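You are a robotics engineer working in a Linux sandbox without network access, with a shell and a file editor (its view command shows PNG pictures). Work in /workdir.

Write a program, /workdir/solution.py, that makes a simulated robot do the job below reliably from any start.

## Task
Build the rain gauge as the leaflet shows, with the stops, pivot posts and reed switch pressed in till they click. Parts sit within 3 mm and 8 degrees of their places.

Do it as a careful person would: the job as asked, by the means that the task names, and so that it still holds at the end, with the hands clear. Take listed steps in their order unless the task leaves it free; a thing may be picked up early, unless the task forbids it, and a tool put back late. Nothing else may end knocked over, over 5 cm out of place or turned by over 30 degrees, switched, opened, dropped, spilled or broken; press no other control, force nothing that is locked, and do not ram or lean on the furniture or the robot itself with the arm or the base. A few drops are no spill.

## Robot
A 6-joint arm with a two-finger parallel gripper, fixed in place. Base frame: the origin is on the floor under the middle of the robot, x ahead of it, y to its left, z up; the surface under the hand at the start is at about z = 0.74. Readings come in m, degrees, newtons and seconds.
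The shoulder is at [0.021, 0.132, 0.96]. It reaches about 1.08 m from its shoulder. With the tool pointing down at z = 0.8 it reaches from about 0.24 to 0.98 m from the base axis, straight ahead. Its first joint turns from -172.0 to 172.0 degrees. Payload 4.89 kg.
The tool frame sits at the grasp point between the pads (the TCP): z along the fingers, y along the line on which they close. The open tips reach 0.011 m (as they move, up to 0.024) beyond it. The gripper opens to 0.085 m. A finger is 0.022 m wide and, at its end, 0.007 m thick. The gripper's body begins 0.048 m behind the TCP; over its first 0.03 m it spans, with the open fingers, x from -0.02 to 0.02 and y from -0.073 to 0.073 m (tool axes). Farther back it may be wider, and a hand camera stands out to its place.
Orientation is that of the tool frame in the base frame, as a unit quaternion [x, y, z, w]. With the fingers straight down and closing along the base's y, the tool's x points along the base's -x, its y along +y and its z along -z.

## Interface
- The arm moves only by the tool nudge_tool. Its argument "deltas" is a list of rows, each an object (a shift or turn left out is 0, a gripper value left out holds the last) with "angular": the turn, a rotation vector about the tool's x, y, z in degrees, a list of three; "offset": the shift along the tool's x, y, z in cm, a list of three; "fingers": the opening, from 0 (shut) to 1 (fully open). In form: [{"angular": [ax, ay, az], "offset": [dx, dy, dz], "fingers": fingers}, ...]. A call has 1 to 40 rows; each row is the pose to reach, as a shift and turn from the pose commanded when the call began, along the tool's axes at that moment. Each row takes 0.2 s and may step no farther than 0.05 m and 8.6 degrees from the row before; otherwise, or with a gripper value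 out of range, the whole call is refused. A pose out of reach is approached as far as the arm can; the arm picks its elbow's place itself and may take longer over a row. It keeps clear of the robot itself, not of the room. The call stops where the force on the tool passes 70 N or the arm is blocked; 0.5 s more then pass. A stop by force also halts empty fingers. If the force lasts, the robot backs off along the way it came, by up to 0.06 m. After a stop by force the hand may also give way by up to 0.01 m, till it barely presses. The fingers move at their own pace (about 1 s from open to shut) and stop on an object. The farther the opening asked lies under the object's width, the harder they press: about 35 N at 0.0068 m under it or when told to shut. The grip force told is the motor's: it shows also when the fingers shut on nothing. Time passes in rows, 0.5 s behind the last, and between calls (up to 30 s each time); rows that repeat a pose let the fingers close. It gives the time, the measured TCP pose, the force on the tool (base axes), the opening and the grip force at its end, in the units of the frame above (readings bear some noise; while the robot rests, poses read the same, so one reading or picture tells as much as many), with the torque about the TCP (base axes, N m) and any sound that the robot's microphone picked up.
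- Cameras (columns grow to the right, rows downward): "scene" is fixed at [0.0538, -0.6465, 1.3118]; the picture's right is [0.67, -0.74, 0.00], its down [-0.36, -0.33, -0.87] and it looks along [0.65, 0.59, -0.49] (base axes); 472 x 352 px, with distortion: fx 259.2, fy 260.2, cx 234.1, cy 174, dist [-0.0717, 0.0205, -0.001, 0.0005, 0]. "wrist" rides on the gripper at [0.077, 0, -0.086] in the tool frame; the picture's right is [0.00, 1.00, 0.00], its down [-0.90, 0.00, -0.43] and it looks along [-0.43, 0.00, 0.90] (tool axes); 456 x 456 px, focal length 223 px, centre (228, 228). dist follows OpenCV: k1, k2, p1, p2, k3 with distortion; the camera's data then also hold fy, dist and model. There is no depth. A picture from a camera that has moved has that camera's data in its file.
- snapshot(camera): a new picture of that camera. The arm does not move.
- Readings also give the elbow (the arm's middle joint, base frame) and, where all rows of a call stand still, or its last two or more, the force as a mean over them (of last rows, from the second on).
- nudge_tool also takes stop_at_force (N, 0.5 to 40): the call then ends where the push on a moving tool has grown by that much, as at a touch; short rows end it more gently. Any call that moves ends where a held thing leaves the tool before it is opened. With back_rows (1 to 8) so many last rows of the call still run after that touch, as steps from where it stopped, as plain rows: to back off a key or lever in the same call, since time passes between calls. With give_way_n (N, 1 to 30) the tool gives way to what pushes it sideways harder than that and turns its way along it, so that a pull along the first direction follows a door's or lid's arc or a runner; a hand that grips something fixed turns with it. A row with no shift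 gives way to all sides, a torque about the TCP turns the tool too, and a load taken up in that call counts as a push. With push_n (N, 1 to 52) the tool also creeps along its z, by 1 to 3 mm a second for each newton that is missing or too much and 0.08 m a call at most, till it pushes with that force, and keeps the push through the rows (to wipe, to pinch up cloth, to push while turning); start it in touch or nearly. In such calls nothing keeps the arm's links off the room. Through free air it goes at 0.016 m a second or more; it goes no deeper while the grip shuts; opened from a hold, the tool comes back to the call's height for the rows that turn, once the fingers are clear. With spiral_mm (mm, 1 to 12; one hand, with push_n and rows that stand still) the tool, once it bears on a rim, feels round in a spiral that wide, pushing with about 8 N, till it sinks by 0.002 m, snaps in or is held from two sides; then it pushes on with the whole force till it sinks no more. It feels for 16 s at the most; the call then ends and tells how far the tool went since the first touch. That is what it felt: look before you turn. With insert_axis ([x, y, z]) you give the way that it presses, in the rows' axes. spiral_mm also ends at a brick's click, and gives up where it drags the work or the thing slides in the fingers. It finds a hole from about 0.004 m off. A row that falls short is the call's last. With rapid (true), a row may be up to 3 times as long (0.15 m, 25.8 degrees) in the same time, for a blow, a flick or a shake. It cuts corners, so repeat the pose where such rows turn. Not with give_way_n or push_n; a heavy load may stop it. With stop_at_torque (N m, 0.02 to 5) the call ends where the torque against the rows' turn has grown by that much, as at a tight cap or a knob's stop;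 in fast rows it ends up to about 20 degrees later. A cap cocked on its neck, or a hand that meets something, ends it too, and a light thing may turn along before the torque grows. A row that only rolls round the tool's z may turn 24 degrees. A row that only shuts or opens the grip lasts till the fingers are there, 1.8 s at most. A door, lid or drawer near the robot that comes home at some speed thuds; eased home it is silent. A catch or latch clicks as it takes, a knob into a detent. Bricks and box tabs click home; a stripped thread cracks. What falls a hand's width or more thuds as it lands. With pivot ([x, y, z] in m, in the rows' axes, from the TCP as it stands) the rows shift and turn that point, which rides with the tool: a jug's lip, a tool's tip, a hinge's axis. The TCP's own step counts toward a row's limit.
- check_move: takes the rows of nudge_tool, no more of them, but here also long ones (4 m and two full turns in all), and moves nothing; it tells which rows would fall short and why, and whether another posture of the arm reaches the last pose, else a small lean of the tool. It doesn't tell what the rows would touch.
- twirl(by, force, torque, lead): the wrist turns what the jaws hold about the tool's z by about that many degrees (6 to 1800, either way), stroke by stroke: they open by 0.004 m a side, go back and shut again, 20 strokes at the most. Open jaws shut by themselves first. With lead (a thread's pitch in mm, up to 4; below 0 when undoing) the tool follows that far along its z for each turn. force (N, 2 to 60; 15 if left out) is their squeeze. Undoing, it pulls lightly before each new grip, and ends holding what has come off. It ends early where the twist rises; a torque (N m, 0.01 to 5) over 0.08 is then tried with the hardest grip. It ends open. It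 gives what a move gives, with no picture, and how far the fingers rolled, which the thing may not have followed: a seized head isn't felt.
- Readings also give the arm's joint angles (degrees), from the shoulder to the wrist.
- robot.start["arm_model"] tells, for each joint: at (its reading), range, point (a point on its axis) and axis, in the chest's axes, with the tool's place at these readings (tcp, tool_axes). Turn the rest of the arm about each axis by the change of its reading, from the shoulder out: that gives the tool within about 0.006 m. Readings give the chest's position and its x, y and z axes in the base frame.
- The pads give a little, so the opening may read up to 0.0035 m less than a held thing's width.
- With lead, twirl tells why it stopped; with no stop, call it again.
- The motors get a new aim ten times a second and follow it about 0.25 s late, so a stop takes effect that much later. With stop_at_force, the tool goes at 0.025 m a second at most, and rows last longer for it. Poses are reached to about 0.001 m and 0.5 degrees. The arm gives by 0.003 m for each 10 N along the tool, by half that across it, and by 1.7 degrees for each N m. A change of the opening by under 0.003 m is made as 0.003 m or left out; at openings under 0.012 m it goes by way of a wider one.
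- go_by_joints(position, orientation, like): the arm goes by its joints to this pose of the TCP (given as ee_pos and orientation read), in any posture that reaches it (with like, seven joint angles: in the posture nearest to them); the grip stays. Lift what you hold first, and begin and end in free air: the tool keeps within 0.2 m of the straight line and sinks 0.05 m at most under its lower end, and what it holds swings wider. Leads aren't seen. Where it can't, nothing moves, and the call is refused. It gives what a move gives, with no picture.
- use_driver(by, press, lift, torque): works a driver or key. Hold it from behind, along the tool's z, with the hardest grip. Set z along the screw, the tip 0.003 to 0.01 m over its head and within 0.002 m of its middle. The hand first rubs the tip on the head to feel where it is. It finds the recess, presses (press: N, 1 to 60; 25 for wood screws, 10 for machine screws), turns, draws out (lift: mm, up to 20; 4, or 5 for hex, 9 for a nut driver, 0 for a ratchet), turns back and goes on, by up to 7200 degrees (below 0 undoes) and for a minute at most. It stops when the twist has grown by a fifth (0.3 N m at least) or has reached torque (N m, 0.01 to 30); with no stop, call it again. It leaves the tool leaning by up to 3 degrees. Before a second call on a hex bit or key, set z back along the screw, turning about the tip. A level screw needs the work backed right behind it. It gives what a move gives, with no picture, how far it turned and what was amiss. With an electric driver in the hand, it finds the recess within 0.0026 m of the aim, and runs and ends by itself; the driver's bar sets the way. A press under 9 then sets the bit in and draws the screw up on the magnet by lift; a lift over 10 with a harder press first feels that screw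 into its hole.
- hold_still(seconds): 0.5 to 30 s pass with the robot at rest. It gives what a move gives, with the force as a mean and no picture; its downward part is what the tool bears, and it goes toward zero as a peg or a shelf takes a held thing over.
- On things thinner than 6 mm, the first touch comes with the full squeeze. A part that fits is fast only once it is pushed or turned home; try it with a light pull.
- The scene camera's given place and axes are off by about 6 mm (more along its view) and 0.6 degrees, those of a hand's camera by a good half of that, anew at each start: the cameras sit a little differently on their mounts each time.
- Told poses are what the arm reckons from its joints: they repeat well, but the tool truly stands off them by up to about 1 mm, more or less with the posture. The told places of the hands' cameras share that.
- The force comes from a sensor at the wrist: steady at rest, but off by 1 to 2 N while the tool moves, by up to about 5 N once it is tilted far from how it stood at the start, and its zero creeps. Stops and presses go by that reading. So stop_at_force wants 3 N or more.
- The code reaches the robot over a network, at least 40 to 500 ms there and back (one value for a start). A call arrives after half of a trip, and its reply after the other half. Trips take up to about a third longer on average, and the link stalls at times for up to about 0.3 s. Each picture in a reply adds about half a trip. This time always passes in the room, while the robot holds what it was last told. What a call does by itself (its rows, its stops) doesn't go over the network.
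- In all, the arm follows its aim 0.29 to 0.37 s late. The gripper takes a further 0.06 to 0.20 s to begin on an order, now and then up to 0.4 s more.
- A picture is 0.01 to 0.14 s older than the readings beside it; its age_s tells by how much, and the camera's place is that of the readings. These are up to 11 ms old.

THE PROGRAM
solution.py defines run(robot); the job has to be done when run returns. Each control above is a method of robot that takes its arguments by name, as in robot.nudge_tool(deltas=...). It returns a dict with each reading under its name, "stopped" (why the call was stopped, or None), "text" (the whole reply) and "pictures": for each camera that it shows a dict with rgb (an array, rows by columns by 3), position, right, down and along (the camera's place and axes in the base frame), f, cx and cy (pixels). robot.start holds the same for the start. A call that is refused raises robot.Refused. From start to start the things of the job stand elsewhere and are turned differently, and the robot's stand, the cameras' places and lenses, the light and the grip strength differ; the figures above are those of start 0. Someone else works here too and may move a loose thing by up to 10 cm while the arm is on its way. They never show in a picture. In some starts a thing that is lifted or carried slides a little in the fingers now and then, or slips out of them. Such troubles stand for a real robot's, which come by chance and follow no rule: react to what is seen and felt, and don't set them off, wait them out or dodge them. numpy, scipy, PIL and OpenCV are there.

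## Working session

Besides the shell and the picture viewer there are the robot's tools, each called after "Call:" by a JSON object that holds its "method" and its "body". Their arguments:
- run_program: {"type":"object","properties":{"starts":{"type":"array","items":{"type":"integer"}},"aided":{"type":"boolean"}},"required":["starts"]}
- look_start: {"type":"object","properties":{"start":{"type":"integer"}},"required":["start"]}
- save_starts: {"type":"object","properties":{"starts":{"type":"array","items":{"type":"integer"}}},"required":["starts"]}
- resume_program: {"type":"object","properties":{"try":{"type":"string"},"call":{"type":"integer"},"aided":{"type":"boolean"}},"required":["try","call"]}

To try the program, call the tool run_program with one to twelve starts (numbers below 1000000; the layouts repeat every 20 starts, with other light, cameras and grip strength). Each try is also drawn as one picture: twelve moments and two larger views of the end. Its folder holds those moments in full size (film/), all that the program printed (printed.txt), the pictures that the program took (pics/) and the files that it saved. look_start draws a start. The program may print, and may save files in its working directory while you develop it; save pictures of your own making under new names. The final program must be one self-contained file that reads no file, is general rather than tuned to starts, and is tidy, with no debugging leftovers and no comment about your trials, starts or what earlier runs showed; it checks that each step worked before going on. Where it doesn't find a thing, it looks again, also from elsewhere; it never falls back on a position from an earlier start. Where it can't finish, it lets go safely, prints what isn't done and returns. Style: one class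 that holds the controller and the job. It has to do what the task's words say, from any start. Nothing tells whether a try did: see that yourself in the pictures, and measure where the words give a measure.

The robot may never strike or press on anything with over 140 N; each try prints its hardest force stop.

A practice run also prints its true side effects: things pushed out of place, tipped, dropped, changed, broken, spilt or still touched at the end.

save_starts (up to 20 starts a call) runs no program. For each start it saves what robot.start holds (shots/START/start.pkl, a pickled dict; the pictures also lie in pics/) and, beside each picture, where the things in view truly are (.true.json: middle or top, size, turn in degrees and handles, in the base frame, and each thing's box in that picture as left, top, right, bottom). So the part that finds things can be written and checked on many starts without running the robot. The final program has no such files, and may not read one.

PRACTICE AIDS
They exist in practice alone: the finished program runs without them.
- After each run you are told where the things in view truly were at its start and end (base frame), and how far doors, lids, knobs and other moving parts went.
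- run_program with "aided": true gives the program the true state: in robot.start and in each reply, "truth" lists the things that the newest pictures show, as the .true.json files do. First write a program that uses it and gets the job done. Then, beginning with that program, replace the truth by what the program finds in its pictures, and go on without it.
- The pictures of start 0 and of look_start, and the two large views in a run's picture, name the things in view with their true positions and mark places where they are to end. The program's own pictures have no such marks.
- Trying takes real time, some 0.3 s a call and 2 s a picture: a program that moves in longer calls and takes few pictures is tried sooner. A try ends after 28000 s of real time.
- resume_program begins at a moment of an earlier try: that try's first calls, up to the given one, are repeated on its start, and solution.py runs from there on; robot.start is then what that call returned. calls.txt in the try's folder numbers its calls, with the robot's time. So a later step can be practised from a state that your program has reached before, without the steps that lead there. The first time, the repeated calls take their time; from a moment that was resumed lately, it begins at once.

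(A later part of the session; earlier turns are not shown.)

Call:
{"method": "run_program", "body": {"starts": [0,1,2,3,4,5,7,8,9,14], "aided": true}}

```text
start 0: the program crashed; ended at 8 s after 6 calls; force stops 0; side effects: none; picture: runs/005_start0/film.png
truly, at the start (base frame, m): drain screen middle [0.534, 0.216, 0.747], turned -17.0 degrees; drain screen middle [0.649, 0.105, 0.757], turned 5.0 degrees; tipping bucket middle [0.635, 0.015, 0.764], turned -90.0 degrees; bubble level middle [0.495, -0.304, 0.747], turned 145.0 degrees; gauge body middle [0.763, 0.095, 0.799], turned -90.0 degrees; collector funnel middle [0.77, -0.435, 0.779], turned -90.0 degrees; leaf filter middle [0.773, -0.256, 0.773], turned 102.0 degrees; bird spike middle [0.575, -0.375, 0.795], turned -90.0 degrees; bird spike middle [0.575, -0.427, 0.795], turned -90.0 degrees; bird spike middle [0.575, -0.479, 0.795], turned -90.0 degrees; bird spike middle [0.635, -0.375, 0.795], turned -90.0 degrees; bird spike middle [0.635, -0.427, 0.795], turned -90.0 degrees; bird spike middle [0.635, -0.479, 0.795], turned -90.0 degrees; bucket stop middle [0.519, 0.121, 0.746], turned -121.0 degrees; bucket stop middle [0.544, 0.071, 0.756], turned -111.0 degrees; pivot post middle [0.575, 0.045, 0.767], turned -90.0 degrees
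truly, at the end (base frame, m): drain screen middle [0.649, 0.105, 0.757], turned 5.0 degrees; tipping bucket middle [0.635, 0.015, 0.764], turned -90.0 degrees; bubble level middle [0.495, -0.304, 0.747], turned 145.0 degrees; gauge body middle [0.763, 0.095, 0.799], turned -90.0 degrees; collector funnel middle [0.77, -0.435, 0.779], turned -90.0 degrees; leaf filter middle [0.773, -0.256, 0.773], turned 102.0 degrees; bird spike middle [0.575, -0.375, 0.795], turned -90.0 degrees; bird spike middle [0.575, -0.427, 0.795], turned -90.0 degrees; bird spike middle [0.575, -0.479, 0.795], turned -90.0 degrees; bird spike middle [0.635, -0.375, 0.795], turned -90.0 degrees; bird spike middle [0.635, -0.427, 0.795], turned -90.0 degrees; bird spike middle [0.635, -0.479, 0.795], turned -90.0 degrees; bucket stop middle [0.544, 0.071, 0.756], turned -111.0 degrees; pivot post middle [0.575, 0.045, 0.767], turned -90.0 degrees; pivot post middle [0.516, -0.119, 0.744], turned -169.0 degrees; reed switch middle [0.642, -0.32, 0.755], turned -127.0 degrees
Traceback (most recent call last):
  File "solution.py", line 51, in run
    B=np.array([t for t in things if t['name']=='gauge base'][0]['centre']); B[2]=0.76
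               ~~~~~~~~~~~~~~~~~~~~~~~~~~~~~~~~~~~~~~~~~~~~~~^^^
IndexError: list index out of range

start 1: the program crashed; ended at 7 s after 6 calls; force stops 0; side effects: none; picture: runs/005_start1/film.png
truly, at the start (base frame, m): drain screen middle [0.744, 0.132, 0.747], turned 75.0 degrees; drain screen middle [0.67, 0.001, 0.757], turned 113.0 degrees; tipping bucket middle [0.735, -0.085, 0.764], turned -90.0 degrees; bubble level middle [0.647, -0.331, 0.757], turned 70.0 degrees; gauge body middle [0.863, -0.005, 0.799], turned -90.0 degrees; collector funnel middle [0.849, -0.64, 0.769], turned 22.0 degrees; leaf filter middle [0.91, -0.182, 0.773], turned 80.0 degrees; bird spike middle [0.675, -0.475, 0.795], turned -90.0 degrees; bird spike middle [0.675, -0.527, 0.795], turned -90.0 degrees; bird spike middle [0.675, -0.579, 0.795], turned -90.0 degrees; bird spike middle [0.735, -0.475, 0.795], turned -90.0 degrees; bird spike middle [0.735, -0.527, 0.795], turned -90.0 degrees; bird spike middle [0.735, -0.579, 0.795], turned -90.0 degrees; pivot post middle [0.638, 0.04, 0.754], turned -88.0 degrees; pivot post middle [0.648, -0.188, 0.754], turned -177.0 degrees; reed switch middle [0.664, -0.382, 0.755], turned 28.0 degrees
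truly, at the end (base frame, m): drain screen middle [0.744, 0.132, 0.747], turned 75.0 degrees; drain screen middle [0.67, 0.001, 0.757], turned 113.0 degrees; tipping bucket middle [0.735, -0.085, 0.764], turned -90.0 degrees; bubble level middle [0.647, -0.331, 0.757], turned 70.0 degrees; gauge body middle [0.863, -0.005, 0.799], turned -90.0 degrees; collector funnel middle [0.849, -0.64, 0.769], turned 22.0 degrees; leaf filter middle [0.91, -0.182, 0.773], turned 80.0 degrees; bird spike middle [0.675, -0.475, 0.795], turned -90.0 degrees; bird spike middle [0.675, -0.527, 0.795], turned -90.0 degrees; bird spike middle [0.675, -0.579, 0.795], turned -90.0 degrees; bird spike middle [0.735, -0.475, 0.795], turned -90.0 degrees; bird spike middle [0.735, -0.527, 0.795], turned -90.0 degrees; bird spike middle [0.735, -0.579, 0.795], turned -90.0 degrees; bucket stop middle [0.608, -0.017, 0.746], turned 95.0 degrees; bucket stop middle [0.761, -0.003, 0.756], turned -31.0 degrees; pivot post middle [0.638, 0.04, 0.754], turned -88.0 degrees
Traceback (most recent call last):
  File "solution.py", line 51, in run
    B=np.array([t for t in things if t['name']=='gauge base'][0]['centre']); B[2]=0.76
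               ~~~~~~~~~~~~~~~~~~~~~~~~~~~~~~~~~~~~~~~~~~~~~~^^^
IndexError: list index out of range

start 2: the program ran to its end; ended at 206 s after 146 calls; force stops 0; side effects: none; picture: runs/005_start2/film.png
truly, at the start (base frame, m): drain screen middle [0.539, 0.258, 0.751], turned 170.0 degrees; drain screen middle [0.575, 0.155, 0.757], turned -90.0 degrees; tipping bucket middle [0.635, 0.065, 0.764], turned -90.0 degrees; bubble level middle [0.536, -0.229, 0.757], turned -51.0 degrees; gauge body middle [0.763, 0.145, 0.799], turned -90.0 degrees; collector funnel middle [0.77, -0.385, 0.779], turned -90.0 degrees; leaf filter middle [0.809, -0.192, 0.773], turned 118.0 degrees; bird spike middle [0.575, -0.325, 0.795], turned -90.0 degrees; bird spike middle [0.575, -0.377, 0.795], turned -90.0 degrees; bird spike middle [0.575, -0.429, 0.795], turned -90.0 degrees; bird spike middle [0.635, -0.325, 0.795], turned -90.0 degrees; bird spike middle [0.635, -0.377, 0.795], turned -90.0 degrees; bird spike middle [0.635, -0.429, 0.795], turned -90.0 degrees; bucket stop middle [0.616, 0.266, 0.746], turned -89.0 degrees; bucket stop middle [0.647, 0.178, 0.756], turned -19.0 degrees; pivot post middle [0.567, 0.192, 0.754], turned 128.0 degrees
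truly, at the end (base frame, m): drain screen middle [0.539, 0.258, 0.751], turned 170.0 degrees; drain screen middle [0.575, 0.155, 0.757], turned -90.0 degrees; tipping bucket middle [0.635, 0.065, 0.764], turned -90.0 degrees; bubble level middle [0.536, -0.229, 0.757], turned -51.0 degrees; gauge body middle [0.763, 0.145, 0.799], turned -90.0 degrees; collector funnel middle [0.77, -0.385, 0.779], turned -90.0 degrees; leaf filter middle [0.809, -0.192, 0.773], turned 118.0 degrees; bird spike middle [0.575, -0.325, 0.795], turned -90.0 degrees; bird spike middle [0.575, -0.377, 0.795], turned -90.0 degrees; bird spike middle [0.575, -0.429, 0.795], turned -90.0 degrees; bird spike middle [0.635, -0.325, 0.795], turned -90.0 degrees; bird spike middle [0.635, -0.377, 0.795], turned -90.0 degrees; bird spike middle [0.635, -0.429, 0.795], turned -90.0 degrees; pivot post middle [0.567, 0.192, 0.754], turned 128.0 degrees; pivot post middle [0.567, -0.229, 0.754], turned 41.0 degrees; reed switch middle [0.483, -0.228, 0.745], turned -165.0 degrees
22

start 3: the program crashed; ended at 7 s after 6 calls; force stops 0; side effects: none; picture: runs/005_start3/film.png
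truly, at the start (base frame, m): drain screen middle [0.596, 0.265, 0.747], turned -89.0 degrees; drain screen middle [0.651, 0.188, 0.757], turned 31.0 degrees; tipping bucket middle [0.735, 0.065, 0.764], turned -90.0 degrees; bubble level middle [0.651, -0.238, 0.757], turned 141.0 degrees; gauge body middle [0.863, 0.145, 0.799], turned -90.0 degrees; collector funnel middle [0.835, -0.49, 0.769], turned 172.0 degrees; leaf filter middle [0.919, -0.203, 0.773], turned -179.0 degrees; bird spike middle [0.675, -0.325, 0.795], turned -90.0 degrees; bird spike middle [0.675, -0.377, 0.795], turned -90.0 degrees; bird spike middle [0.675, -0.429, 0.795], turned -90.0 degrees; bird spike middle [0.735, -0.325, 0.795], turned -90.0 degrees; bird spike middle [0.735, -0.377, 0.795], turned -90.0 degrees; bird spike middle [0.735, -0.429, 0.795], turned -90.0 degrees; bucket stop middle [0.723, 0.279, 0.746], turned 16.0 degrees; pivot post middle [0.702, 0.136, 0.754], turned 135.0 degrees; pivot post middle [0.625, -0.003, 0.748], turned 79.0 degrees
truly, at the end (base frame, m): drain screen middle [0.596, 0.265, 0.747], turned -89.0 degrees; drain screen middle [0.651, 0.188, 0.757], turned 31.0 degrees; tipping bucket middle [0.735, 0.065, 0.764], turned -90.0 degrees; bubble level middle [0.651, -0.238, 0.757], turned 141.0 degrees; gauge body middle [0.863, 0.145, 0.799], turned -90.0 degrees; collector funnel middle [0.835, -0.49, 0.769], turned 172.0 degrees; leaf filter middle [0.919, -0.203, 0.773], turned -179.0 degrees; bird spike middle [0.675, -0.325, 0.795], turned -90.0 degrees; bird spike middle [0.675, -0.377, 0.795], turned -90.0 degrees; bird spike middle [0.675, -0.429, 0.795], turned -90.0 degrees; bird spike middle [0.735, -0.325, 0.795], turned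 -90.0 degrees; bird spike middle [0.735, -0.377, 0.795], turned -90.0 degrees; bird spike middle [0.735, -0.429, 0.795], turned -90.0 degrees; bucket stop middle [0.723, 0.279, 0.746], turned 16.0 degrees; bucket stop middle [0.73, 0.155, 0.76], turned -90.0 degrees; pivot post middle [0.702, 0.136, 0.754], turned 135.0 degrees
Traceback (most recent call last):
  File "solution.py", line 51, in run
    B=np.array([t for t in things if t['name']=='gauge base'][0]['centre']); B[2]=0.76
               ~~~~~~~~~~~~~~~~~~~~~~~~~~~~~~~~~~~~~~~~~~~~~~^^^
IndexError: list index out of range

start 4: the program crashed; ended at 8 s after 6 calls; force stops 0; side effects: none; picture: runs/005_start4/film.png
truly, at the start (base frame, m): drain screen middle [0.593, 0.178, 0.757], turned -32.0 degrees; drain screen middle [0.611, 0.089, 0.757], turned -4.0 degrees; tipping bucket middle [0.685, 0.015, 0.764], turned -90.0 degrees; bubble level middle [0.554, -0.055, 0.747], turned 41.0 degrees; gauge body middle [0.813, 0.095, 0.799], turned -90.0 degrees; collector funnel middle [0.808, -0.339, 0.776], turned -6.0 degrees; leaf filter middle [0.849, -0.088, 0.773], turned 116.0 degrees; bird spike middle [0.625, -0.375, 0.795], turned -90.0 degrees; bird spike middle [0.625, -0.427, 0.795], turned -90.0 degrees; bird spike middle [0.625, -0.479, 0.795], turned -90.0 degrees; bird spike middle [0.685, -0.375, 0.795], turned -90.0 degrees; bird spike middle [0.685, -0.427, 0.795], turned -90.0 degrees; bird spike middle [0.685, -0.479, 0.795], turned -90.0 degrees; bucket stop middle [0.684, 0.219, 0.746], turned -32.0 degrees; bucket stop middle [0.649, 0.102, 0.756], turned 174.0 degrees; pivot post middle [0.586, 0.033, 0.754], turned 116.0 degrees
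truly, at the end (base frame, m): drain screen middle [0.593, 0.178, 0.757], turned -32.0 degrees; drain screen middle [0.611, 0.089, 0.757], turned -4.0 degrees; tipping bucket middle [0.685, 0.015, 0.764], turned -90.0 degrees; bubble level middle [0.554, -0.055, 0.747], turned 41.0 degrees; gauge body middle [0.813, 0.095, 0.799], turned -90.0 degrees; collector funnel middle [0.808, -0.339, 0.776], turned -6.0 degrees; leaf filter middle [0.849, -0.088, 0.773], turned 116.0 degrees; bird spike middle [0.625, -0.375, 0.795], turned -90.0 degrees; bird spike middle [0.625, -0.427, 0.795], turned -90.0 degrees; bird spike middle [0.625, -0.479, 0.795], turned -90.0 degrees; bird spike middle [0.685, -0.375, 0.795], turned -90.0 degrees; bird spike middle [0.685, -0.427, 0.795], turned -90.0 degrees; bird spike middle [0.685, -0.479, 0.795], turned -90.0 degrees; bucket stop middle [0.649, 0.102, 0.756], turned 174.0 degrees; pivot post middle [0.586, 0.033, 0.754], turned 116.0 degrees; pivot post middle [0.599, -0.026, 0.754], turned 163.0 degrees
Traceback (most recent call last):
  File "solution.py", line 51, in run
    B=np.array([t for t in things if t['name']=='gauge base'][0]['centre']); B[2]=0.76
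               ~~~~~~~~~~~~~~~~~~~~~~~~~~~~~~~~~~~~~~~~~~~~~~^^^
IndexError: list index out of range

start 5: the program crashed; ended at 6 s after 6 calls; force stops 0; side effects: none; picture: runs/005_start5/film.png
truly, at the start (base frame, m): drain screen middle [0.555, 0.243, 0.747], turned 121.0 degrees; drain screen middle [0.688, 0.187, 0.757], turned -71.0 degrees; tipping bucket middle [0.685, 0.115, 0.764], turned -90.0 degrees; gauge body middle [0.813, 0.195, 0.799], turned -90.0 degrees; collector funnel middle [0.82, -0.335, 0.779], turned -90.0 degrees; leaf filter middle [0.747, -0.199, 0.773], turned 25.0 degrees; bird spike middle [0.625, -0.275, 0.795], turned -90.0 degrees; bird spike middle [0.625, -0.327, 0.795], turned -90.0 degrees; bird spike middle [0.625, -0.379, 0.795], turned -90.0 degrees; bird spike middle [0.685, -0.275, 0.795], turned -90.0 degrees; bird spike middle [0.685, -0.327, 0.795], turned -90.0 degrees; bird spike middle [0.685, -0.379, 0.795], turned -90.0 degrees; bucket stop middle [0.581, 0.315, 0.746], turned -159.0 degrees; bucket stop middle [0.589, 0.188, 0.756], turned 102.0 degrees; pivot post middle [0.625, 0.145, 0.767], turned -90.0 degrees; pivot post middle [0.579, 0.047, 0.751], turned -107.0 degrees
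truly, at the end (base frame, m): drain screen middle [0.555, 0.243, 0.747], turned 121.0 degrees; drain screen middle [0.688, 0.187, 0.757], turned -71.0 degrees; tipping bucket middle [0.685, 0.115, 0.764], turned -90.0 degrees; bubble level middle [0.659, -0.194, 0.757], turned -90.0 degrees; gauge body middle [0.813, 0.195, 0.799], turned -90.0 degrees; collector funnel middle [0.82, -0.335, 0.779], turned -90.0 degrees; leaf filter middle [0.747, -0.199, 0.773], turned 25.0 degrees; bird spike middle [0.625, -0.275, 0.795], turned -90.0 degrees; bird spike middle [0.625, -0.327, 0.795], turned -90.0 degrees; bird spike middle [0.625, -0.379, 0.795], turned -90.0 degrees; bird spike middle [0.685, -0.275, 0.795], turned -90.0 degrees; bird spike middle [0.685, -0.327, 0.795], turned -90.0 degrees; bird spike middle [0.685, -0.379, 0.795], turned -90.0 degrees; bucket stop middle [0.581, 0.315, 0.746], turned -159.0 degrees; bucket stop middle [0.589, 0.188, 0.756], turned 102.0 degrees; pivot post middle [0.625, 0.145, 0.767], turned -90.0 degrees
Traceback (most recent call last):
  File "solution.py", line 51, in run
    B=np.array([t for t in things if t['name']=='gauge base'][0]['centre']); B[2]=0.76
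               ~~~~~~~~~~~~~~~~~~~~~~~~~~~~~~~~~~~~~~~~~~~~~~^^^
IndexError: list index out of range

start 7: the program ran to its end; ended at 165 s after 146 calls; force stops 0; side effects: none; picture: runs/005_start7/film.png
truly, at the start (base frame, m): drain screen middle [0.544, 0.166, 0.757], turned 28.0 degrees; drain screen middle [0.611, 0.101, 0.757], turned 44.0 degrees; tipping bucket middle [0.635, 0.015, 0.764], turned -90.0 degrees; bubble level middle [0.508, -0.119, 0.747], turned 66.0 degrees; gauge body middle [0.763, 0.095, 0.799], turned -90.0 degrees; collector funnel middle [0.77, -0.435, 0.779], turned -90.0 degrees; leaf filter middle [0.764, -0.134, 0.773], turned -64.0 degrees; bird spike middle [0.575, -0.375, 0.795], turned -90.0 degrees; bird spike middle [0.575, -0.427, 0.795], turned -90.0 degrees; bird spike middle [0.575, -0.479, 0.795], turned -90.0 degrees; bird spike middle [0.635, -0.375, 0.795], turned -90.0 degrees; bird spike middle [0.635, -0.427, 0.795], turned -90.0 degrees; bird spike middle [0.635, -0.479, 0.795], turned -90.0 degrees; bucket stop middle [0.649, 0.127, 0.756], turned 62.0 degrees; pivot post middle [0.657, 0.089, 0.754], turned 145.0 degrees; pivot post middle [0.518, 0.062, 0.744], turned -54.0 degrees
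truly, at the end (base frame, m): drain screen middle [0.544, 0.166, 0.757], turned 28.0 degrees; drain screen middle [0.611, 0.101, 0.757], turned 44.0 degrees; tipping bucket middle [0.635, 0.015, 0.764], turned -90.0 degrees; bubble level middle [0.508, -0.119, 0.747], turned 66.0 degrees; gauge body middle [0.763, 0.095, 0.799], turned -90.0 degrees; collector funnel middle [0.77, -0.435, 0.779], turned -90.0 degrees; leaf filter middle [0.764, -0.134, 0.773], turned -64.0 degrees; bird spike middle [0.575, -0.375, 0.795], turned -90.0 degrees; bird spike middle [0.575, -0.427, 0.795], turned -90.0 degrees; bird spike middle [0.575, -0.479, 0.795], turned -90.0 degrees; bird spike middle [0.635, -0.375, 0.795], turned -90.0 degrees; bird spike middle [0.635, -0.427, 0.795], turned -90.0 degrees; bird spike middle [0.635, -0.479, 0.795], turned -90.0 degrees; bucket stop middle [0.395, 0.121, 0.746], turned -109.0 degrees; bucket stop middle [0.649, 0.127, 0.756], turned 62.0 degrees; pivot post middle [0.657, 0.089, 0.754], turned 145.0 degrees
22

start 8: the program crashed; ended at 8 s after 6 calls; force stops 0; side effects: none; picture: runs/005_start8/film.png
truly, at the start (base frame, m): drain screen middle [0.466, 0.199, 0.749], turned -93.0 degrees; drain screen middle [0.514, 0.121, 0.757], turned -4.0 degrees; tipping bucket middle [0.585, 0.065, 0.764], turned -90.0 degrees; bubble level middle [0.468, -0.236, 0.747], turned 122.0 degrees; gauge body middle [0.713, 0.145, 0.799], turned -90.0 degrees; collector funnel middle [0.72, -0.385, 0.779], turned -90.0 degrees; leaf filter middle [0.789, -0.265, 0.773], turned 177.0 degrees; bird spike middle [0.525, -0.325, 0.795], turned -90.0 degrees; bird spike middle [0.525, -0.377, 0.795], turned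 -90.0 degrees; bird spike middle [0.525, -0.429, 0.795], turned -90.0 degrees; bird spike middle [0.585, -0.325, 0.795], turned -90.0 degrees; bird spike middle [0.585, -0.377, 0.795], turned -90.0 degrees; bird spike middle [0.585, -0.429, 0.795], turned -90.0 degrees; bucket stop middle [0.592, 0.14, 0.756], turned 178.0 degrees; pivot post middle [0.501, 0.068, 0.754], turned -122.0 degrees; pivot post middle [0.46, 0.038, 0.744], turned 53.0 degrees
truly, at the end (base frame, m): drain screen middle [0.466, 0.199, 0.749], turned -93.0 degrees; drain screen middle [0.514, 0.121, 0.757], turned -4.0 degrees; tipping bucket middle [0.585, 0.065, 0.764], turned -90.0 degrees; gauge body middle [0.713, 0.145, 0.799], turned -90.0 degrees; collector funnel middle [0.72, -0.385, 0.779], turned -90.0 degrees; leaf filter middle [0.789, -0.265, 0.773], turned 177.0 degrees; bird spike middle [0.525, -0.325, 0.795], turned -90.0 degrees; bird spike middle [0.525, -0.377, 0.795], turned -90.0 degrees; bird spike middle [0.525, -0.429, 0.795], turned -90.0 degrees; bird spike middle [0.585, -0.325, 0.795], turned -90.0 degrees; bird spike middle [0.585, -0.377, 0.795], turned -90.0 degrees; bird spike middle [0.585, -0.429, 0.795], turned -90.0 degrees; bucket stop middle [0.592, 0.14, 0.756], turned 178.0 degrees; pivot post middle [0.501, 0.068, 0.754], turned -122.0 degrees; pivot post middle [0.46, 0.038, 0.744], turned 53.0 degrees; reed switch middle [0.525, -0.26, 0.767], turned -90.0 degrees
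Traceback (most recent call last):
  File "solution.py", line 51, in run
    B=np.array([t for t in things if t['name']=='gauge base'][0]['centre']); B[2]=0.76
               ~~~~~~~~~~~~~~~~~~~~~~~~~~~~~~~~~~~~~~~~~~~~~~^^^
IndexError: list index out of range

start 9: the program crashed; ended at 8 s after 6 calls; force stops 0; side effects: none; picture: runs/005_start9/film.png
truly, at the start (base frame, m): drain screen middle [0.575, 0.2, 0.751], turned 159.0 degrees; drain screen middle [0.655, 0.094, 0.757], turned -45.0 degrees; tipping bucket middle [0.685, 0.015, 0.764], turned -90.0 degrees; bubble level middle [0.552, -0.088, 0.747], turned -51.0 degrees; gauge body middle [0.869, 0.161, 0.798], turned 87.0 degrees; collector funnel middle [0.82, -0.435, 0.779], turned -90.0 degrees; leaf filter middle [0.79, -0.309, 0.773], turned 26.0 degrees; bird spike middle [0.625, -0.375, 0.795], turned -90.0 degrees; bird spike middle [0.625, -0.427, 0.795], turned -90.0 degrees; bird spike middle [0.625, -0.479, 0.795], turned -90.0 degrees; bird spike middle [0.685, -0.375, 0.795], turned -90.0 degrees; bird spike middle [0.685, -0.427, 0.795], turned -90.0 degrees; bird spike middle [0.685, -0.479, 0.795], turned -90.0 degrees; bucket stop middle [0.624, 0.195, 0.756], turned 36.0 degrees; bucket stop middle [0.693, 0.081, 0.756], turned -15.0 degrees; pivot post middle [0.596, -0.003, 0.754], turned -142.0 degrees
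truly, at the end (base frame, m): drain screen middle [0.655, 0.094, 0.757], turned -45.0 degrees; tipping bucket middle [0.685, 0.015, 0.764], turned -90.0 degrees; bubble level middle [0.552, -0.088, 0.747], turned -51.0 degrees; gauge body middle [0.869, 0.161, 0.798], turned 87.0 degrees; collector funnel middle [0.82, -0.435, 0.779], turned -90.0 degrees; leaf filter middle [0.79, -0.309, 0.773], turned 26.0 degrees; bird spike middle [0.625, -0.375, 0.795], turned -90.0 degrees; bird spike middle [0.625, -0.427, 0.795], turned -90.0 degrees; bird spike middle [0.625, -0.479, 0.795], turned -90.0 degrees; bird spike middle [0.685, -0.375, 0.795], turned -90.0 degrees; bird spike middle [0.685, -0.427, 0.795], turned -90.0 degrees; bird spike middle [0.685, -0.479, 0.795], turned -90.0 degrees; bucket stop middle [0.693, 0.081, 0.756], turned -15.0 degrees; pivot post middle [0.596, -0.003, 0.754], turned -142.0 degrees; pivot post middle [0.557, -0.119, 0.744], turned 154.0 degrees; reed switch middle [0.603, -0.112, 0.755], turned -148.0 degrees
Traceback (most recent call last):
  File "solution.py", line 51, in run
    B=np.array([t for t in things if t['name']=='gauge base'][0]['centre']); B[2]=0.76
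               ~~~~~~~~~~~~~~~~~~~~~~~~~~~~~~~~~~~~~~~~~~~~~~^^^
IndexError: list index out of range

start 14: the program crashed; ended at 5 s after 6 calls; force stops 0; side effects: none; picture: runs/005_start14/film.png
truly, at the start (base frame, m): drain screen middle [0.644, 0.139, 0.757], turned -95.0 degrees; drain screen middle [0.64, -0.014, 0.757], turned -139.0 degrees; tipping bucket middle [0.735, -0.035, 0.764], turned -90.0 degrees; bubble level middle [0.699, -0.358, 0.757], turned -168.0 degrees; gauge body middle [0.86, 0.102, 0.799], turned 92.0 degrees; collector funnel middle [0.85, -0.589, 0.767], turned -112.0 degrees; leaf filter middle [0.908, -0.081, 0.773], turned 144.0 degrees; bird spike middle [0.675, -0.425, 0.795], turned -90.0 degrees; bird spike middle [0.675, -0.477, 0.795], turned -90.0 degrees; bird spike middle [0.675, -0.529, 0.795], turned -90.0 degrees; bird spike middle [0.735, -0.425, 0.795], turned -90.0 degrees; bird spike middle [0.735, -0.477, 0.795], turned -90.0 degrees; bird spike middle [0.735, -0.529, 0.795], turned -90.0 degrees; bucket stop middle [0.701, 0.142, 0.756], turned 132.0 degrees; bucket stop middle [0.692, 0.082, 0.756], turned 77.0 degrees; pivot post middle [0.635, 0.054, 0.754], turned 158.0 degrees
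truly, at the end (base frame, m): drain screen middle [0.644, 0.139, 0.757], turned -95.0 degrees; drain screen middle [0.64, -0.014, 0.757], turned -139.0 degrees; tipping bucket middle [0.735, -0.035, 0.764], turned -90.0 degrees; bubble level middle [0.699, -0.358, 0.757], turned -168.0 degrees; gauge body middle [0.86, 0.102, 0.799], turned 92.0 degrees; collector funnel middle [0.85, -0.589, 0.767], turned -112.0 degrees; leaf filter middle [0.908, -0.081, 0.773], turned 144.0 degrees; bird spike middle [0.675, -0.425, 0.795], turned -90.0 degrees; bird spike middle [0.675, -0.477, 0.795], turned -90.0 degrees; bird spike middle [0.675, -0.529, 0.795], turned -90.0 degrees; bird spike middle [0.735, -0.425, 0.795], turned -90.0 degrees; bird spike middle [0.735, -0.477, 0.795], turned -90.0 degrees; bird spike middle [0.735, -0.529, 0.795], turned -90.0 degrees; bucket stop middle [0.701, 0.142, 0.756], turned 132.0 degrees; bucket stop middle [0.692, 0.082, 0.756], turned 77.0 degrees; pivot post middle [0.635, 0.054, 0.754], turned 158.0 degrees
Traceback (most recent call last):
  File "solution.py", line 51, in run
    B=np.array([t for t in things if t['name']=='gauge base'][0]['centre']); B[2]=0.76
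               ~~~~~~~~~~~~~~~~~~~~~~~~~~~~~~~~~~~~~~~~~~~~~~^^^
IndexError: list index out of range
```

```bash
cd /workdir; sed -i "s/    B=np.array(\[t for t in things if t\['name'\]=='gauge base'\]\[0\]\['centre'\]); B\[2\]=0.76/    sp=np.array([t['centre'] for t in things if t['name']=='bird spike']); B=np.array([sp[:,0].min()+0.08,sp[:,1].max()+0.215,0.76])/" dev/e3.py; grep -n "B=" dev/e3.py; cat dev/base.py dev/e3.py > solution.py
```

```text
12:    sp=np.array([t['centre'] for t in things if t['name']=='bird spike']); B=np.array([sp[:,0].min()+0.08,sp[:,1].max()+0.215,0.76])
```

Call:
{"method": "run_program", "body": {"starts": [0,1,3,4,5,8,9,10,13,14], "aided": true}}

```text
start 0: the program ran to its end; ended at 183 s after 146 calls; force stops 0; side effects: none; picture: runs/006_start0/film.png
truly, at the start (base frame, m): drain screen middle [0.534, 0.216, 0.747], turned -17.0 degrees; drain screen middle [0.649, 0.105, 0.757], turned 5.0 degrees; tipping bucket middle [0.635, 0.015, 0.764], turned -90.0 degrees; bubble level middle [0.495, -0.304, 0.747], turned 145.0 degrees; gauge body middle [0.763, 0.095, 0.799], turned -90.0 degrees; collector funnel middle [0.77, -0.435, 0.779], turned -90.0 degrees; leaf filter middle [0.773, -0.256, 0.773], turned 102.0 degrees; bird spike middle [0.575, -0.375, 0.795], turned -90.0 degrees; bird spike middle [0.575, -0.427, 0.795], turned -90.0 degrees; bird spike middle [0.575, -0.479, 0.795], turned -90.0 degrees; bird spike middle [0.635, -0.375, 0.795], turned -90.0 degrees; bird spike middle [0.635, -0.427, 0.795], turned -90.0 degrees; bird spike middle [0.635, -0.479, 0.795], turned -90.0 degrees; bucket stop middle [0.519, 0.121, 0.746], turned -121.0 degrees; bucket stop middle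 [0.544, 0.071, 0.756], turned -111.0 degrees; pivot post middle [0.575, 0.045, 0.767], turned -90.0 degrees
truly, at the end (base frame, m): tipping bucket middle [0.635, 0.015, 0.764], turned -90.0 degrees; bubble level middle [0.495, -0.304, 0.747], turned 145.0 degrees; gauge body middle [0.763, 0.095, 0.799], turned -90.0 degrees; collector funnel middle [0.77, -0.435, 0.779], turned -90.0 degrees; leaf filter middle [0.773, -0.256, 0.773], turned 102.0 degrees; bird spike middle [0.575, -0.375, 0.795], turned -90.0 degrees; bird spike middle [0.575, -0.427, 0.795], turned -90.0 degrees; bird spike middle [0.575, -0.479, 0.795], turned -90.0 degrees; bird spike middle [0.635, -0.375, 0.795], turned -90.0 degrees; bird spike middle [0.635, -0.427, 0.795], turned -90.0 degrees; bird spike middle [0.635, -0.479, 0.795], turned -90.0 degrees; bucket stop middle [0.544, 0.071, 0.756], turned -111.0 degrees; pivot post middle [0.575, 0.045, 0.767], turned -90.0 degrees; pivot post middle [0.516, -0.119, 0.744], turned -169.0 degrees; reed switch middle [0.642, -0.32, 0.755], turned -127.0 degrees; gauge base middle [0.655, -0.16, 0.762], turned -90.0 degrees
21

start 1: the program ran to its end; ended at 191 s after 146 calls; force stops 0; side effects: none; picture: runs/006_start1/film.png
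truly, at the start (base frame, m): drain screen middle [0.744, 0.132, 0.747], turned 75.0 degrees; drain screen middle [0.67, 0.001, 0.757], turned 113.0 degrees; tipping bucket middle [0.735, -0.085, 0.764], turned -90.0 degrees; bubble level middle [0.647, -0.331, 0.757], turned 70.0 degrees; gauge body middle [0.863, -0.005, 0.799], turned -90.0 degrees; collector funnel middle [0.849, -0.64, 0.769], turned 22.0 degrees; leaf filter middle [0.91, -0.182, 0.773], turned 80.0 degrees; bird spike middle [0.675, -0.475, 0.795], turned -90.0 degrees; bird spike middle [0.675, -0.527, 0.795], turned -90.0 degrees; bird spike middle [0.675, -0.579, 0.795], turned -90.0 degrees; bird spike middle [0.735, -0.475, 0.795], turned -90.0 degrees; bird spike middle [0.735, -0.527, 0.795], turned -90.0 degrees; bird spike middle [0.735, -0.579, 0.795], turned -90.0 degrees; pivot post middle [0.638, 0.04, 0.754], turned -88.0 degrees; pivot post middle [0.648, -0.188, 0.754], turned -177.0 degrees; reed switch middle [0.664, -0.382, 0.755], turned 28.0 degrees
truly, at the end (base frame, m): tipping bucket middle [0.735, -0.085, 0.764], turned -90.0 degrees; bubble level middle [0.647, -0.331, 0.757], turned 70.0 degrees; collector funnel middle [0.849, -0.64, 0.769], turned 22.0 degrees; leaf filter middle [0.91, -0.182, 0.773], turned 80.0 degrees; bird spike middle [0.675, -0.475, 0.795], turned -90.0 degrees; bird spike middle [0.675, -0.527, 0.795], turned -90.0 degrees; bird spike middle [0.675, -0.579, 0.795], turned -90.0 degrees; bird spike middle [0.735, -0.475, 0.795], turned -90.0 degrees; bird spike middle [0.735, -0.527, 0.795], turned -90.0 degrees; bird spike middle [0.735, -0.579, 0.795], turned -90.0 degrees; bucket stop middle [0.761, -0.003, 0.756], turned -31.0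 degrees; pivot post middle [0.648, -0.188, 0.754], turned -177.0 degrees; reed switch middle [0.664, -0.382, 0.755], turned 28.0 degrees; gauge base middle [0.755, -0.26, 0.762], turned -90.0 degrees; rain gauge kit board middle [0.795, -0.26, 0.757], turned -90.0 degrees
18

start 3: the program ran to its end; ended at 200 s after 146 calls; force stops 0; side effects: none; picture: runs/006_start3/film.png
truly, at the start (base frame, m): drain screen middle [0.596, 0.265, 0.747], turned -89.0 degrees; drain screen middle [0.651, 0.188, 0.757], turned 31.0 degrees; tipping bucket middle [0.735, 0.065, 0.764], turned -90.0 degrees; bubble level middle [0.651, -0.238, 0.757], turned 141.0 degrees; gauge body middle [0.863, 0.145, 0.799], turned -90.0 degrees; collector funnel middle [0.835, -0.49, 0.769], turned 172.0 degrees; leaf filter middle [0.919, -0.203, 0.773], turned -179.0 degrees; bird spike middle [0.675, -0.325, 0.795], turned -90.0 degrees; bird spike middle [0.675, -0.377, 0.795], turned -90.0 degrees; bird spike middle [0.675, -0.429, 0.795], turned -90.0 degrees; bird spike middle [0.735, -0.325, 0.795], turned -90.0 degrees; bird spike middle [0.735, -0.377, 0.795], turned -90.0 degrees; bird spike middle [0.735, -0.429, 0.795], turned -90.0 degrees; bucket stop middle [0.723, 0.279, 0.746], turned 16.0 degrees; pivot post middle [0.702, 0.136, 0.754], turned 135.0 degrees; pivot post middle [0.625, -0.003, 0.748], turned 79.0 degrees
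truly, at the end (base frame, m): drain screen middle [0.596, 0.265, 0.747], turned -89.0 degrees; drain screen middle [0.651, 0.188, 0.757], turned 31.0 degrees; tipping bucket middle [0.735, 0.065, 0.764], turned -90.0 degrees; bubble level middle [0.658, -0.3, 0.757], turned 136.0 degrees; gauge body middle [0.863, 0.145, 0.799], turned -90.0 degrees; collector funnel middle [0.835, -0.49, 0.769], turned 172.0 degrees; leaf filter middle [0.919, -0.203, 0.773], turned -179.0 degrees; bird spike middle [0.675, -0.325, 0.795], turned -90.0 degrees; bird spike middle [0.675, -0.377, 0.795], turned -90.0 degrees; bird spike middle [0.675, -0.429, 0.795], turned -90.0 degrees; bird spike middle [0.735, -0.325, 0.795], turned -90.0 degrees; bird spike middle [0.735, -0.377, 0.795], turned -90.0 degrees; bird spike middle [0.735, -0.429, 0.795], turned -90.0 degrees; bucket stop middle [0.723, 0.279, 0.746], turned 16.0 degrees; pivot post middle [0.702, 0.136, 0.754], turned 135.0 degrees; pivot post middle [0.625, -0.003, 0.748], turned 79.0 degrees
23

start 4: the program ran to its end; ended at 228 s after 146 calls; force stops 0; side effects: none; picture: runs/006_start4/film.png
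truly, at the start (base frame, m): drain screen middle [0.593, 0.178, 0.757], turned -32.0 degrees; drain screen middle [0.611, 0.089, 0.757], turned -4.0 degrees; tipping bucket middle [0.685, 0.015, 0.764], turned -90.0 degrees; bubble level middle [0.554, -0.055, 0.747], turned 41.0 degrees; gauge body middle [0.813, 0.095, 0.799], turned -90.0 degrees; collector funnel middle [0.808, -0.339, 0.776], turned -6.0 degrees; leaf filter middle [0.849, -0.088, 0.773], turned 116.0 degrees; bird spike middle [0.625, -0.375, 0.795], turned -90.0 degrees; bird spike middle [0.625, -0.427, 0.795], turned -90.0 degrees; bird spike middle [0.625, -0.479, 0.795], turned -90.0 degrees; bird spike middle [0.685, -0.375, 0.795], turned -90.0 degrees; bird spike middle [0.685, -0.427, 0.795], turned -90.0 degrees; bird spike middle [0.685, -0.479, 0.795], turned -90.0 degrees; bucket stop middle [0.684, 0.219, 0.746], turned -32.0 degrees; bucket stop middle [0.649, 0.102, 0.756], turned 174.0 degrees; pivot post middle [0.586, 0.033, 0.754], turned 116.0 degrees
truly, at the end (base frame, m): drain screen middle [0.593, 0.178, 0.757], turned -32.0 degrees; drain screen middle [0.644, 0.142, 0.757], turned -10.0 degrees; tipping bucket middle [0.685, 0.015, 0.764], turned -90.0 degrees; bubble level middle [0.554, -0.055, 0.747], turned 41.0 degrees; gauge body middle [0.813, 0.095, 0.799], turned -90.0 degrees; collector funnel middle [0.808, -0.339, 0.776], turned -6.0 degrees; leaf filter middle [0.849, -0.088, 0.773], turned 116.0 degrees; bird spike middle [0.625, -0.375, 0.795], turned -90.0 degrees; bird spike middle [0.625, -0.427, 0.795], turned -90.0 degrees; bird spike middle [0.625, -0.479, 0.795], turned -90.0 degrees; bird spike middle [0.685, -0.375, 0.795], turned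 -90.0 degrees; bird spike middle [0.685, -0.427, 0.795], turned -90.0 degrees; bird spike middle [0.685, -0.479, 0.795], turned -90.0 degrees; bucket stop middle [0.648, 0.103, 0.756], turned 157.0 degrees; pivot post middle [0.586, 0.033, 0.754], turned 116.0 degrees; pivot post middle [0.599, -0.026, 0.754], turned 163.0 degrees
19

start 5: the program ran to its end; ended at 156 s after 138 calls; force stops 0; side effects: none; picture: runs/006_start5/film.png
truly, at the start (base frame, m): drain screen middle [0.555, 0.243, 0.747], turned 121.0 degrees; drain screen middle [0.688, 0.187, 0.757], turned -71.0 degrees; tipping bucket middle [0.685, 0.115, 0.764], turned -90.0 degrees; gauge body middle [0.813, 0.195, 0.799], turned -90.0 degrees; collector funnel middle [0.82, -0.335, 0.779], turned -90.0 degrees; leaf filter middle [0.747, -0.199, 0.773], turned 25.0 degrees; bird spike middle [0.625, -0.275, 0.795], turned -90.0 degrees; bird spike middle [0.625, -0.327, 0.795], turned -90.0 degrees; bird spike middle [0.625, -0.379, 0.795], turned -90.0 degrees; bird spike middle [0.685, -0.275, 0.795], turned -90.0 degrees; bird spike middle [0.685, -0.327, 0.795], turned -90.0 degrees; bird spike middle [0.685, -0.379, 0.795], turned -90.0 degrees; bucket stop middle [0.581, 0.315, 0.746], turned -159.0 degrees; bucket stop middle [0.589, 0.188, 0.756], turned 102.0 degrees; pivot post middle [0.625, 0.145, 0.767], turned -90.0 degrees; pivot post middle [0.579, 0.047, 0.751], turned -107.0 degrees
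truly, at the end (base frame, m): drain screen middle [0.555, 0.243, 0.747], turned 121.0 degrees; drain screen middle [0.688, 0.187, 0.757], turned -71.0 degrees; tipping bucket middle [0.685, 0.115, 0.764], turned -90.0 degrees; bubble level middle [0.659, -0.194, 0.757], turned -90.0 degrees; gauge body middle [0.813, 0.195, 0.799], turned -90.0 degrees; collector funnel middle [0.82, -0.335, 0.779], turned -90.0 degrees; leaf filter middle [0.747, -0.199, 0.773], turned 25.0 degrees; bird spike middle [0.625, -0.275, 0.795], turned -90.0 degrees; bird spike middle [0.625, -0.327, 0.795], turned -90.0 degrees; bird spike middle [0.625, -0.379, 0.795], turned -90.0 degrees; bird spike middle [0.685, -0.275, 0.795], turned -90.0 degrees; bird spike middle [0.685, -0.327, 0.795], turned -90.0 degrees; bird spike middle [0.685, -0.379, 0.795], turned -90.0 degrees; bucket stop middle [0.581, 0.315, 0.746], turned -159.0 degrees; bucket stop middle [0.589, 0.188, 0.756], turned 102.0 degrees; pivot post middle [0.625, 0.145, 0.767], turned -90.0 degrees
17

start 8: the program ran to its end; ended at 222 s after 146 calls; force stops 0; side effects: none; picture: runs/006_start8/film.png
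truly, at the start (base frame, m): drain screen middle [0.466, 0.199, 0.749], turned -93.0 degrees; drain screen middle [0.514, 0.121, 0.757], turned -4.0 degrees; tipping bucket middle [0.585, 0.065, 0.764], turned -90.0 degrees; bubble level middle [0.468, -0.236, 0.747], turned 122.0 degrees; gauge body middle [0.713, 0.145, 0.799], turned -90.0 degrees; collector funnel middle [0.72, -0.385, 0.779], turned -90.0 degrees; leaf filter middle [0.789, -0.265, 0.773], turned 177.0 degrees; bird spike middle [0.525, -0.325, 0.795], turned -90.0 degrees; bird spike middle [0.525, -0.377, 0.795], turned -90.0 degrees; bird spike middle [0.525, -0.429, 0.795], turned -90.0 degrees; bird spike middle [0.585, -0.325, 0.795], turned -90.0 degrees; bird spike middle [0.585, -0.377, 0.795], turned -90.0 degrees; bird spike middle [0.585, -0.429, 0.795], turned -90.0 degrees; bucket stop middle [0.592, 0.14, 0.756], turned 178.0 degrees; pivot post middle [0.501, 0.068, 0.754], turned -122.0 degrees; pivot post middle [0.46, 0.038, 0.744], turned 53.0 degrees
truly, at the end (base frame, m): drain screen middle [0.466, 0.199, 0.749], turned -93.0 degrees; drain screen middle [0.514, 0.121, 0.757], turned -4.0 degrees; tipping bucket middle [0.585, 0.065, 0.764], turned -90.0 degrees; bubble level middle [0.468, -0.236, 0.747], turned 122.0 degrees; gauge body middle [0.713, 0.145, 0.799], turned -90.0 degrees; collector funnel middle [0.72, -0.385, 0.779], turned -90.0 degrees; leaf filter middle [0.789, -0.265, 0.773], turned 177.0 degrees; bird spike middle [0.525, -0.325, 0.795], turned -90.0 degrees; bird spike middle [0.525, -0.377, 0.795], turned -90.0 degrees; bird spike middle [0.525, -0.429, 0.795], turned -90.0 degrees; bird spike middle [0.585, -0.325, 0.795], turned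 -90.0 degrees; bird spike middle [0.585, -0.377, 0.795], turned -90.0 degrees; bird spike middle [0.585, -0.429, 0.795], turned -90.0 degrees; pivot post middle [0.501, 0.068, 0.754], turned -122.0 degrees; pivot post middle [0.46, 0.038, 0.744], turned 53.0 degrees; reed switch middle [0.525, -0.26, 0.767], turned -90.0 degrees
20

start 9: the program ran to its end; ended at 196 s after 146 calls; force stops 0; side effects: none; picture: runs/006_start9/film.png
truly, at the start (base frame, m): drain screen middle [0.575, 0.2, 0.751], turned 159.0 degrees; drain screen middle [0.655, 0.094, 0.757], turned -45.0 degrees; tipping bucket middle [0.685, 0.015, 0.764], turned -90.0 degrees; bubble level middle [0.552, -0.088, 0.747], turned -51.0 degrees; gauge body middle [0.869, 0.161, 0.798], turned 87.0 degrees; collector funnel middle [0.82, -0.435, 0.779], turned -90.0 degrees; leaf filter middle [0.79, -0.309, 0.773], turned 26.0 degrees; bird spike middle [0.625, -0.375, 0.795], turned -90.0 degrees; bird spike middle [0.625, -0.427, 0.795], turned -90.0 degrees; bird spike middle [0.625, -0.479, 0.795], turned -90.0 degrees; bird spike middle [0.685, -0.375, 0.795], turned -90.0 degrees; bird spike middle [0.685, -0.427, 0.795], turned -90.0 degrees; bird spike middle [0.685, -0.479, 0.795], turned -90.0 degrees; bucket stop middle [0.624, 0.195, 0.756], turned 36.0 degrees; bucket stop middle [0.693, 0.081, 0.756], turned -15.0 degrees; pivot post middle [0.596, -0.003, 0.754], turned -142.0 degrees
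truly, at the end (base frame, m): drain screen middle [0.655, 0.094, 0.757], turned -45.0 degrees; tipping bucket middle [0.685, 0.015, 0.764], turned -90.0 degrees; bubble level middle [0.552, -0.088, 0.747], turned -51.0 degrees; gauge body middle [0.869, 0.161, 0.798], turned 87.0 degrees; collector funnel middle [0.82, -0.435, 0.779], turned -90.0 degrees; leaf filter middle [0.79, -0.309, 0.773], turned 26.0 degrees; bird spike middle [0.625, -0.375, 0.795], turned -90.0 degrees; bird spike middle [0.625, -0.427, 0.795], turned -90.0 degrees; bird spike middle [0.625, -0.479, 0.795], turned -90.0 degrees; bird spike middle [0.685, -0.375, 0.795], turned -90.0 degrees; bird spike middle [0.685, -0.427, 0.795], turned -90.0 degrees; bird spike middle [0.685, -0.479, 0.795], turned -90.0 degrees; bucket stop middle [0.693, 0.081, 0.756], turned -15.0 degrees; pivot post middle [0.596, -0.003, 0.754], turned -142.0 degrees; pivot post middle [0.557, -0.119, 0.744], turned 154.0 degrees; reed switch middle [0.603, -0.112, 0.755], turned -148.0 degrees
22

start 10: the program ran to its end; ended at 199 s after 146 calls; force stops 0; side effects: none; picture: runs/006_start10/film.png
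truly, at the start (base frame, m): drain screen middle [0.509, 0.123, 0.757], turned -72.0 degrees; drain screen middle [0.555, 0.05, 0.757], turned 101.0 degrees; tipping bucket middle [0.585, -0.035, 0.764], turned -90.0 degrees; gauge body middle [0.713, 0.045, 0.799], turned -90.0 degrees; collector funnel middle [0.72, -0.485, 0.779], turned -90.0 degrees; leaf filter middle [0.73, -0.123, 0.773], turned 137.0 degrees; bird spike middle [0.525, -0.425, 0.795], turned -90.0 degrees; bird spike middle [0.525, -0.477, 0.795], turned -90.0 degrees; bird spike middle [0.525, -0.529, 0.795], turned -90.0 degrees; bird spike middle [0.585, -0.425, 0.795], turned -90.0 degrees; bird spike middle [0.585, -0.477, 0.795], turned -90.0 degrees; bird spike middle [0.585, -0.529, 0.795], turned -90.0 degrees; bucket stop middle [0.47, 0.037, 0.746], turned -89.0 degrees; bucket stop middle [0.489, 0.08, 0.756], turned 115.0 degrees; pivot post middle [0.601, 0.051, 0.754], turned 121.0 degrees; pivot post middle [0.453, -0.133, 0.744], turned 18.0 degrees
truly, at the end (base frame, m): drain screen middle [0.509, 0.123, 0.757], turned -72.0 degrees; tipping bucket middle [0.585, -0.035, 0.764], turned -90.0 degrees; bubble level middle [0.503, -0.292, 0.757], turned -154.0 degrees; gauge body middle [0.713, 0.045, 0.799], turned -90.0 degrees; collector funnel middle [0.72, -0.485, 0.779], turned -90.0 degrees; leaf filter middle [0.73, -0.123, 0.773], turned 137.0 degrees; bird spike middle [0.525, -0.425, 0.795], turned -90.0 degrees; bird spike middle [0.525, -0.477, 0.795], turned -90.0 degrees; bird spike middle [0.525, -0.529, 0.795], turned -90.0 degrees; bird spike middle [0.585, -0.425, 0.795], turned -90.0 degrees; bird spike middle [0.585, -0.477, 0.795], turned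 -90.0 degrees; bird spike middle [0.585, -0.529, 0.795], turned -90.0 degrees; bucket stop middle [0.47, 0.037, 0.746], turned -89.0 degrees; bucket stop middle [0.489, 0.08, 0.756], turned 115.0 degrees; pivot post middle [0.453, -0.133, 0.744], turned 18.0 degrees; reed switch middle [0.464, -0.06, 0.745], turned -157.0 degrees
22

start 13: the program ran to its end; ended at 170 s after 146 calls; force stops 0; side effects: none; picture: runs/006_start13/film.png
truly, at the start (base frame, m): drain screen middle [0.475, 0.08, 0.751], turned 101.0 degrees; drain screen middle [0.518, -0.013, 0.757], turned -45.0 degrees; tipping bucket middle [0.585, -0.085, 0.764], turned -90.0 degrees; bubble level middle [0.471, -0.386, 0.747], turned 114.0 degrees; gauge body middle [0.713, -0.005, 0.799], turned -90.0 degrees; collector funnel middle [0.72, -0.535, 0.779], turned -90.0 degrees; leaf filter middle [0.774, -0.159, 0.773], turned 138.0 degrees; bird spike middle [0.525, -0.475, 0.795], turned -90.0 degrees; bird spike middle [0.525, -0.527, 0.795], turned -90.0 degrees; bird spike middle [0.525, -0.579, 0.795], turned -90.0 degrees; bird spike middle [0.585, -0.475, 0.795], turned -90.0 degrees; bird spike middle [0.585, -0.527, 0.795], turned -90.0 degrees; bird spike middle [0.585, -0.579, 0.795], turned -90.0 degrees; bucket stop middle [0.57, 0.094, 0.756], turned 36.0 degrees; bucket stop middle [0.493, -0.099, 0.756], turned 173.0 degrees; pivot post middle [0.491, -0.067, 0.754], turned 25.0 degrees
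truly, at the end (base frame, m): drain screen middle [0.475, 0.08, 0.751], turned 101.0 degrees; tipping bucket middle [0.585, -0.085, 0.764], turned -90.0 degrees; bubble level middle [0.471, -0.386, 0.747], turned 114.0 degrees; gauge body middle [0.687, -0.069, 0.799], turned -93.0 degrees; collector funnel middle [0.72, -0.535, 0.779], turned -90.0 degrees; leaf filter middle [0.774, -0.159, 0.773], turned 138.0 degrees; bird spike middle [0.525, -0.475, 0.795], turned -90.0 degrees; bird spike middle [0.525, -0.527, 0.795], turned -90.0 degrees; bird spike middle [0.525, -0.579, 0.795], turned -90.0 degrees; bird spike middle [0.585, -0.475, 0.795], turned -90.0 degrees; bird spike middle [0.585, -0.527, 0.795], turned -90.0 degrees; bird spike middle [0.585, -0.579, 0.795], turned -90.0 degrees; pivot post middle [0.491, -0.067, 0.754], turned 25.0 degrees; pivot post middle [0.472, -0.147, 0.749], turned -128.0 degrees; reed switch middle [0.573, -0.376, 0.755], turned -55.0 degrees; gauge base middle [0.605, -0.26, 0.762], turned -90.0 degrees
19

start 14: the program ran to its end; ended at 149 s after 146 calls; force stops 0; side effects: none; picture: runs/006_start14/film.png
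truly, at the start (base frame, m): drain screen middle [0.644, 0.139, 0.757], turned -95.0 degrees; drain screen middle [0.64, -0.014, 0.757], turned -139.0 degrees; tipping bucket middle [0.735, -0.035, 0.764], turned -90.0 degrees; bubble level middle [0.699, -0.358, 0.757], turned -168.0 degrees; gauge body middle [0.86, 0.102, 0.799], turned 92.0 degrees; collector funnel middle [0.85, -0.589, 0.767], turned -112.0 degrees; leaf filter middle [0.908, -0.081, 0.773], turned 144.0 degrees; bird spike middle [0.675, -0.425, 0.795], turned -90.0 degrees; bird spike middle [0.675, -0.477, 0.795], turned -90.0 degrees; bird spike middle [0.675, -0.529, 0.795], turned -90.0 degrees; bird spike middle [0.735, -0.425, 0.795], turned -90.0 degrees; bird spike middle [0.735, -0.477, 0.795], turned -90.0 degrees; bird spike middle [0.735, -0.529, 0.795], turned -90.0 degrees; bucket stop middle [0.701, 0.142, 0.756], turned 132.0 degrees; bucket stop middle [0.692, 0.082, 0.756], turned 77.0 degrees; pivot post middle [0.635, 0.054, 0.754], turned 158.0 degrees
truly, at the end (base frame, m): drain screen middle [0.64, -0.014, 0.757], turned -139.0 degrees; tipping bucket middle [0.735, -0.035, 0.764], turned -90.0 degrees; bubble level middle [0.699, -0.358, 0.757], turned -168.0 degrees; gauge body middle [0.86, 0.102, 0.799], turned 92.0 degrees; collector funnel middle [0.85, -0.589, 0.767], turned -112.0 degrees; leaf filter middle [0.908, -0.081, 0.773], turned 144.0 degrees; bird spike middle [0.675, -0.425, 0.795], turned -90.0 degrees; bird spike middle [0.675, -0.477, 0.795], turned -90.0 degrees; bird spike middle [0.675, -0.529, 0.795], turned -90.0 degrees; bird spike middle [0.735, -0.425, 0.795], turned -90.0 degrees; bird spike middle [0.735, -0.477, 0.795],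 turned -90.0 degrees; bird spike middle [0.735, -0.529, 0.795], turned -90.0 degrees; pivot post middle [0.606, -0.133, 0.744], turned -20.0 degrees; reed switch middle [0.637, -0.35, 0.755], turned -29.0 degrees; gauge base middle [0.755, -0.21, 0.762], turned -90.0 degrees; rain gauge kit board middle [0.795, -0.21, 0.757], turned -90.0 degrees
20
```

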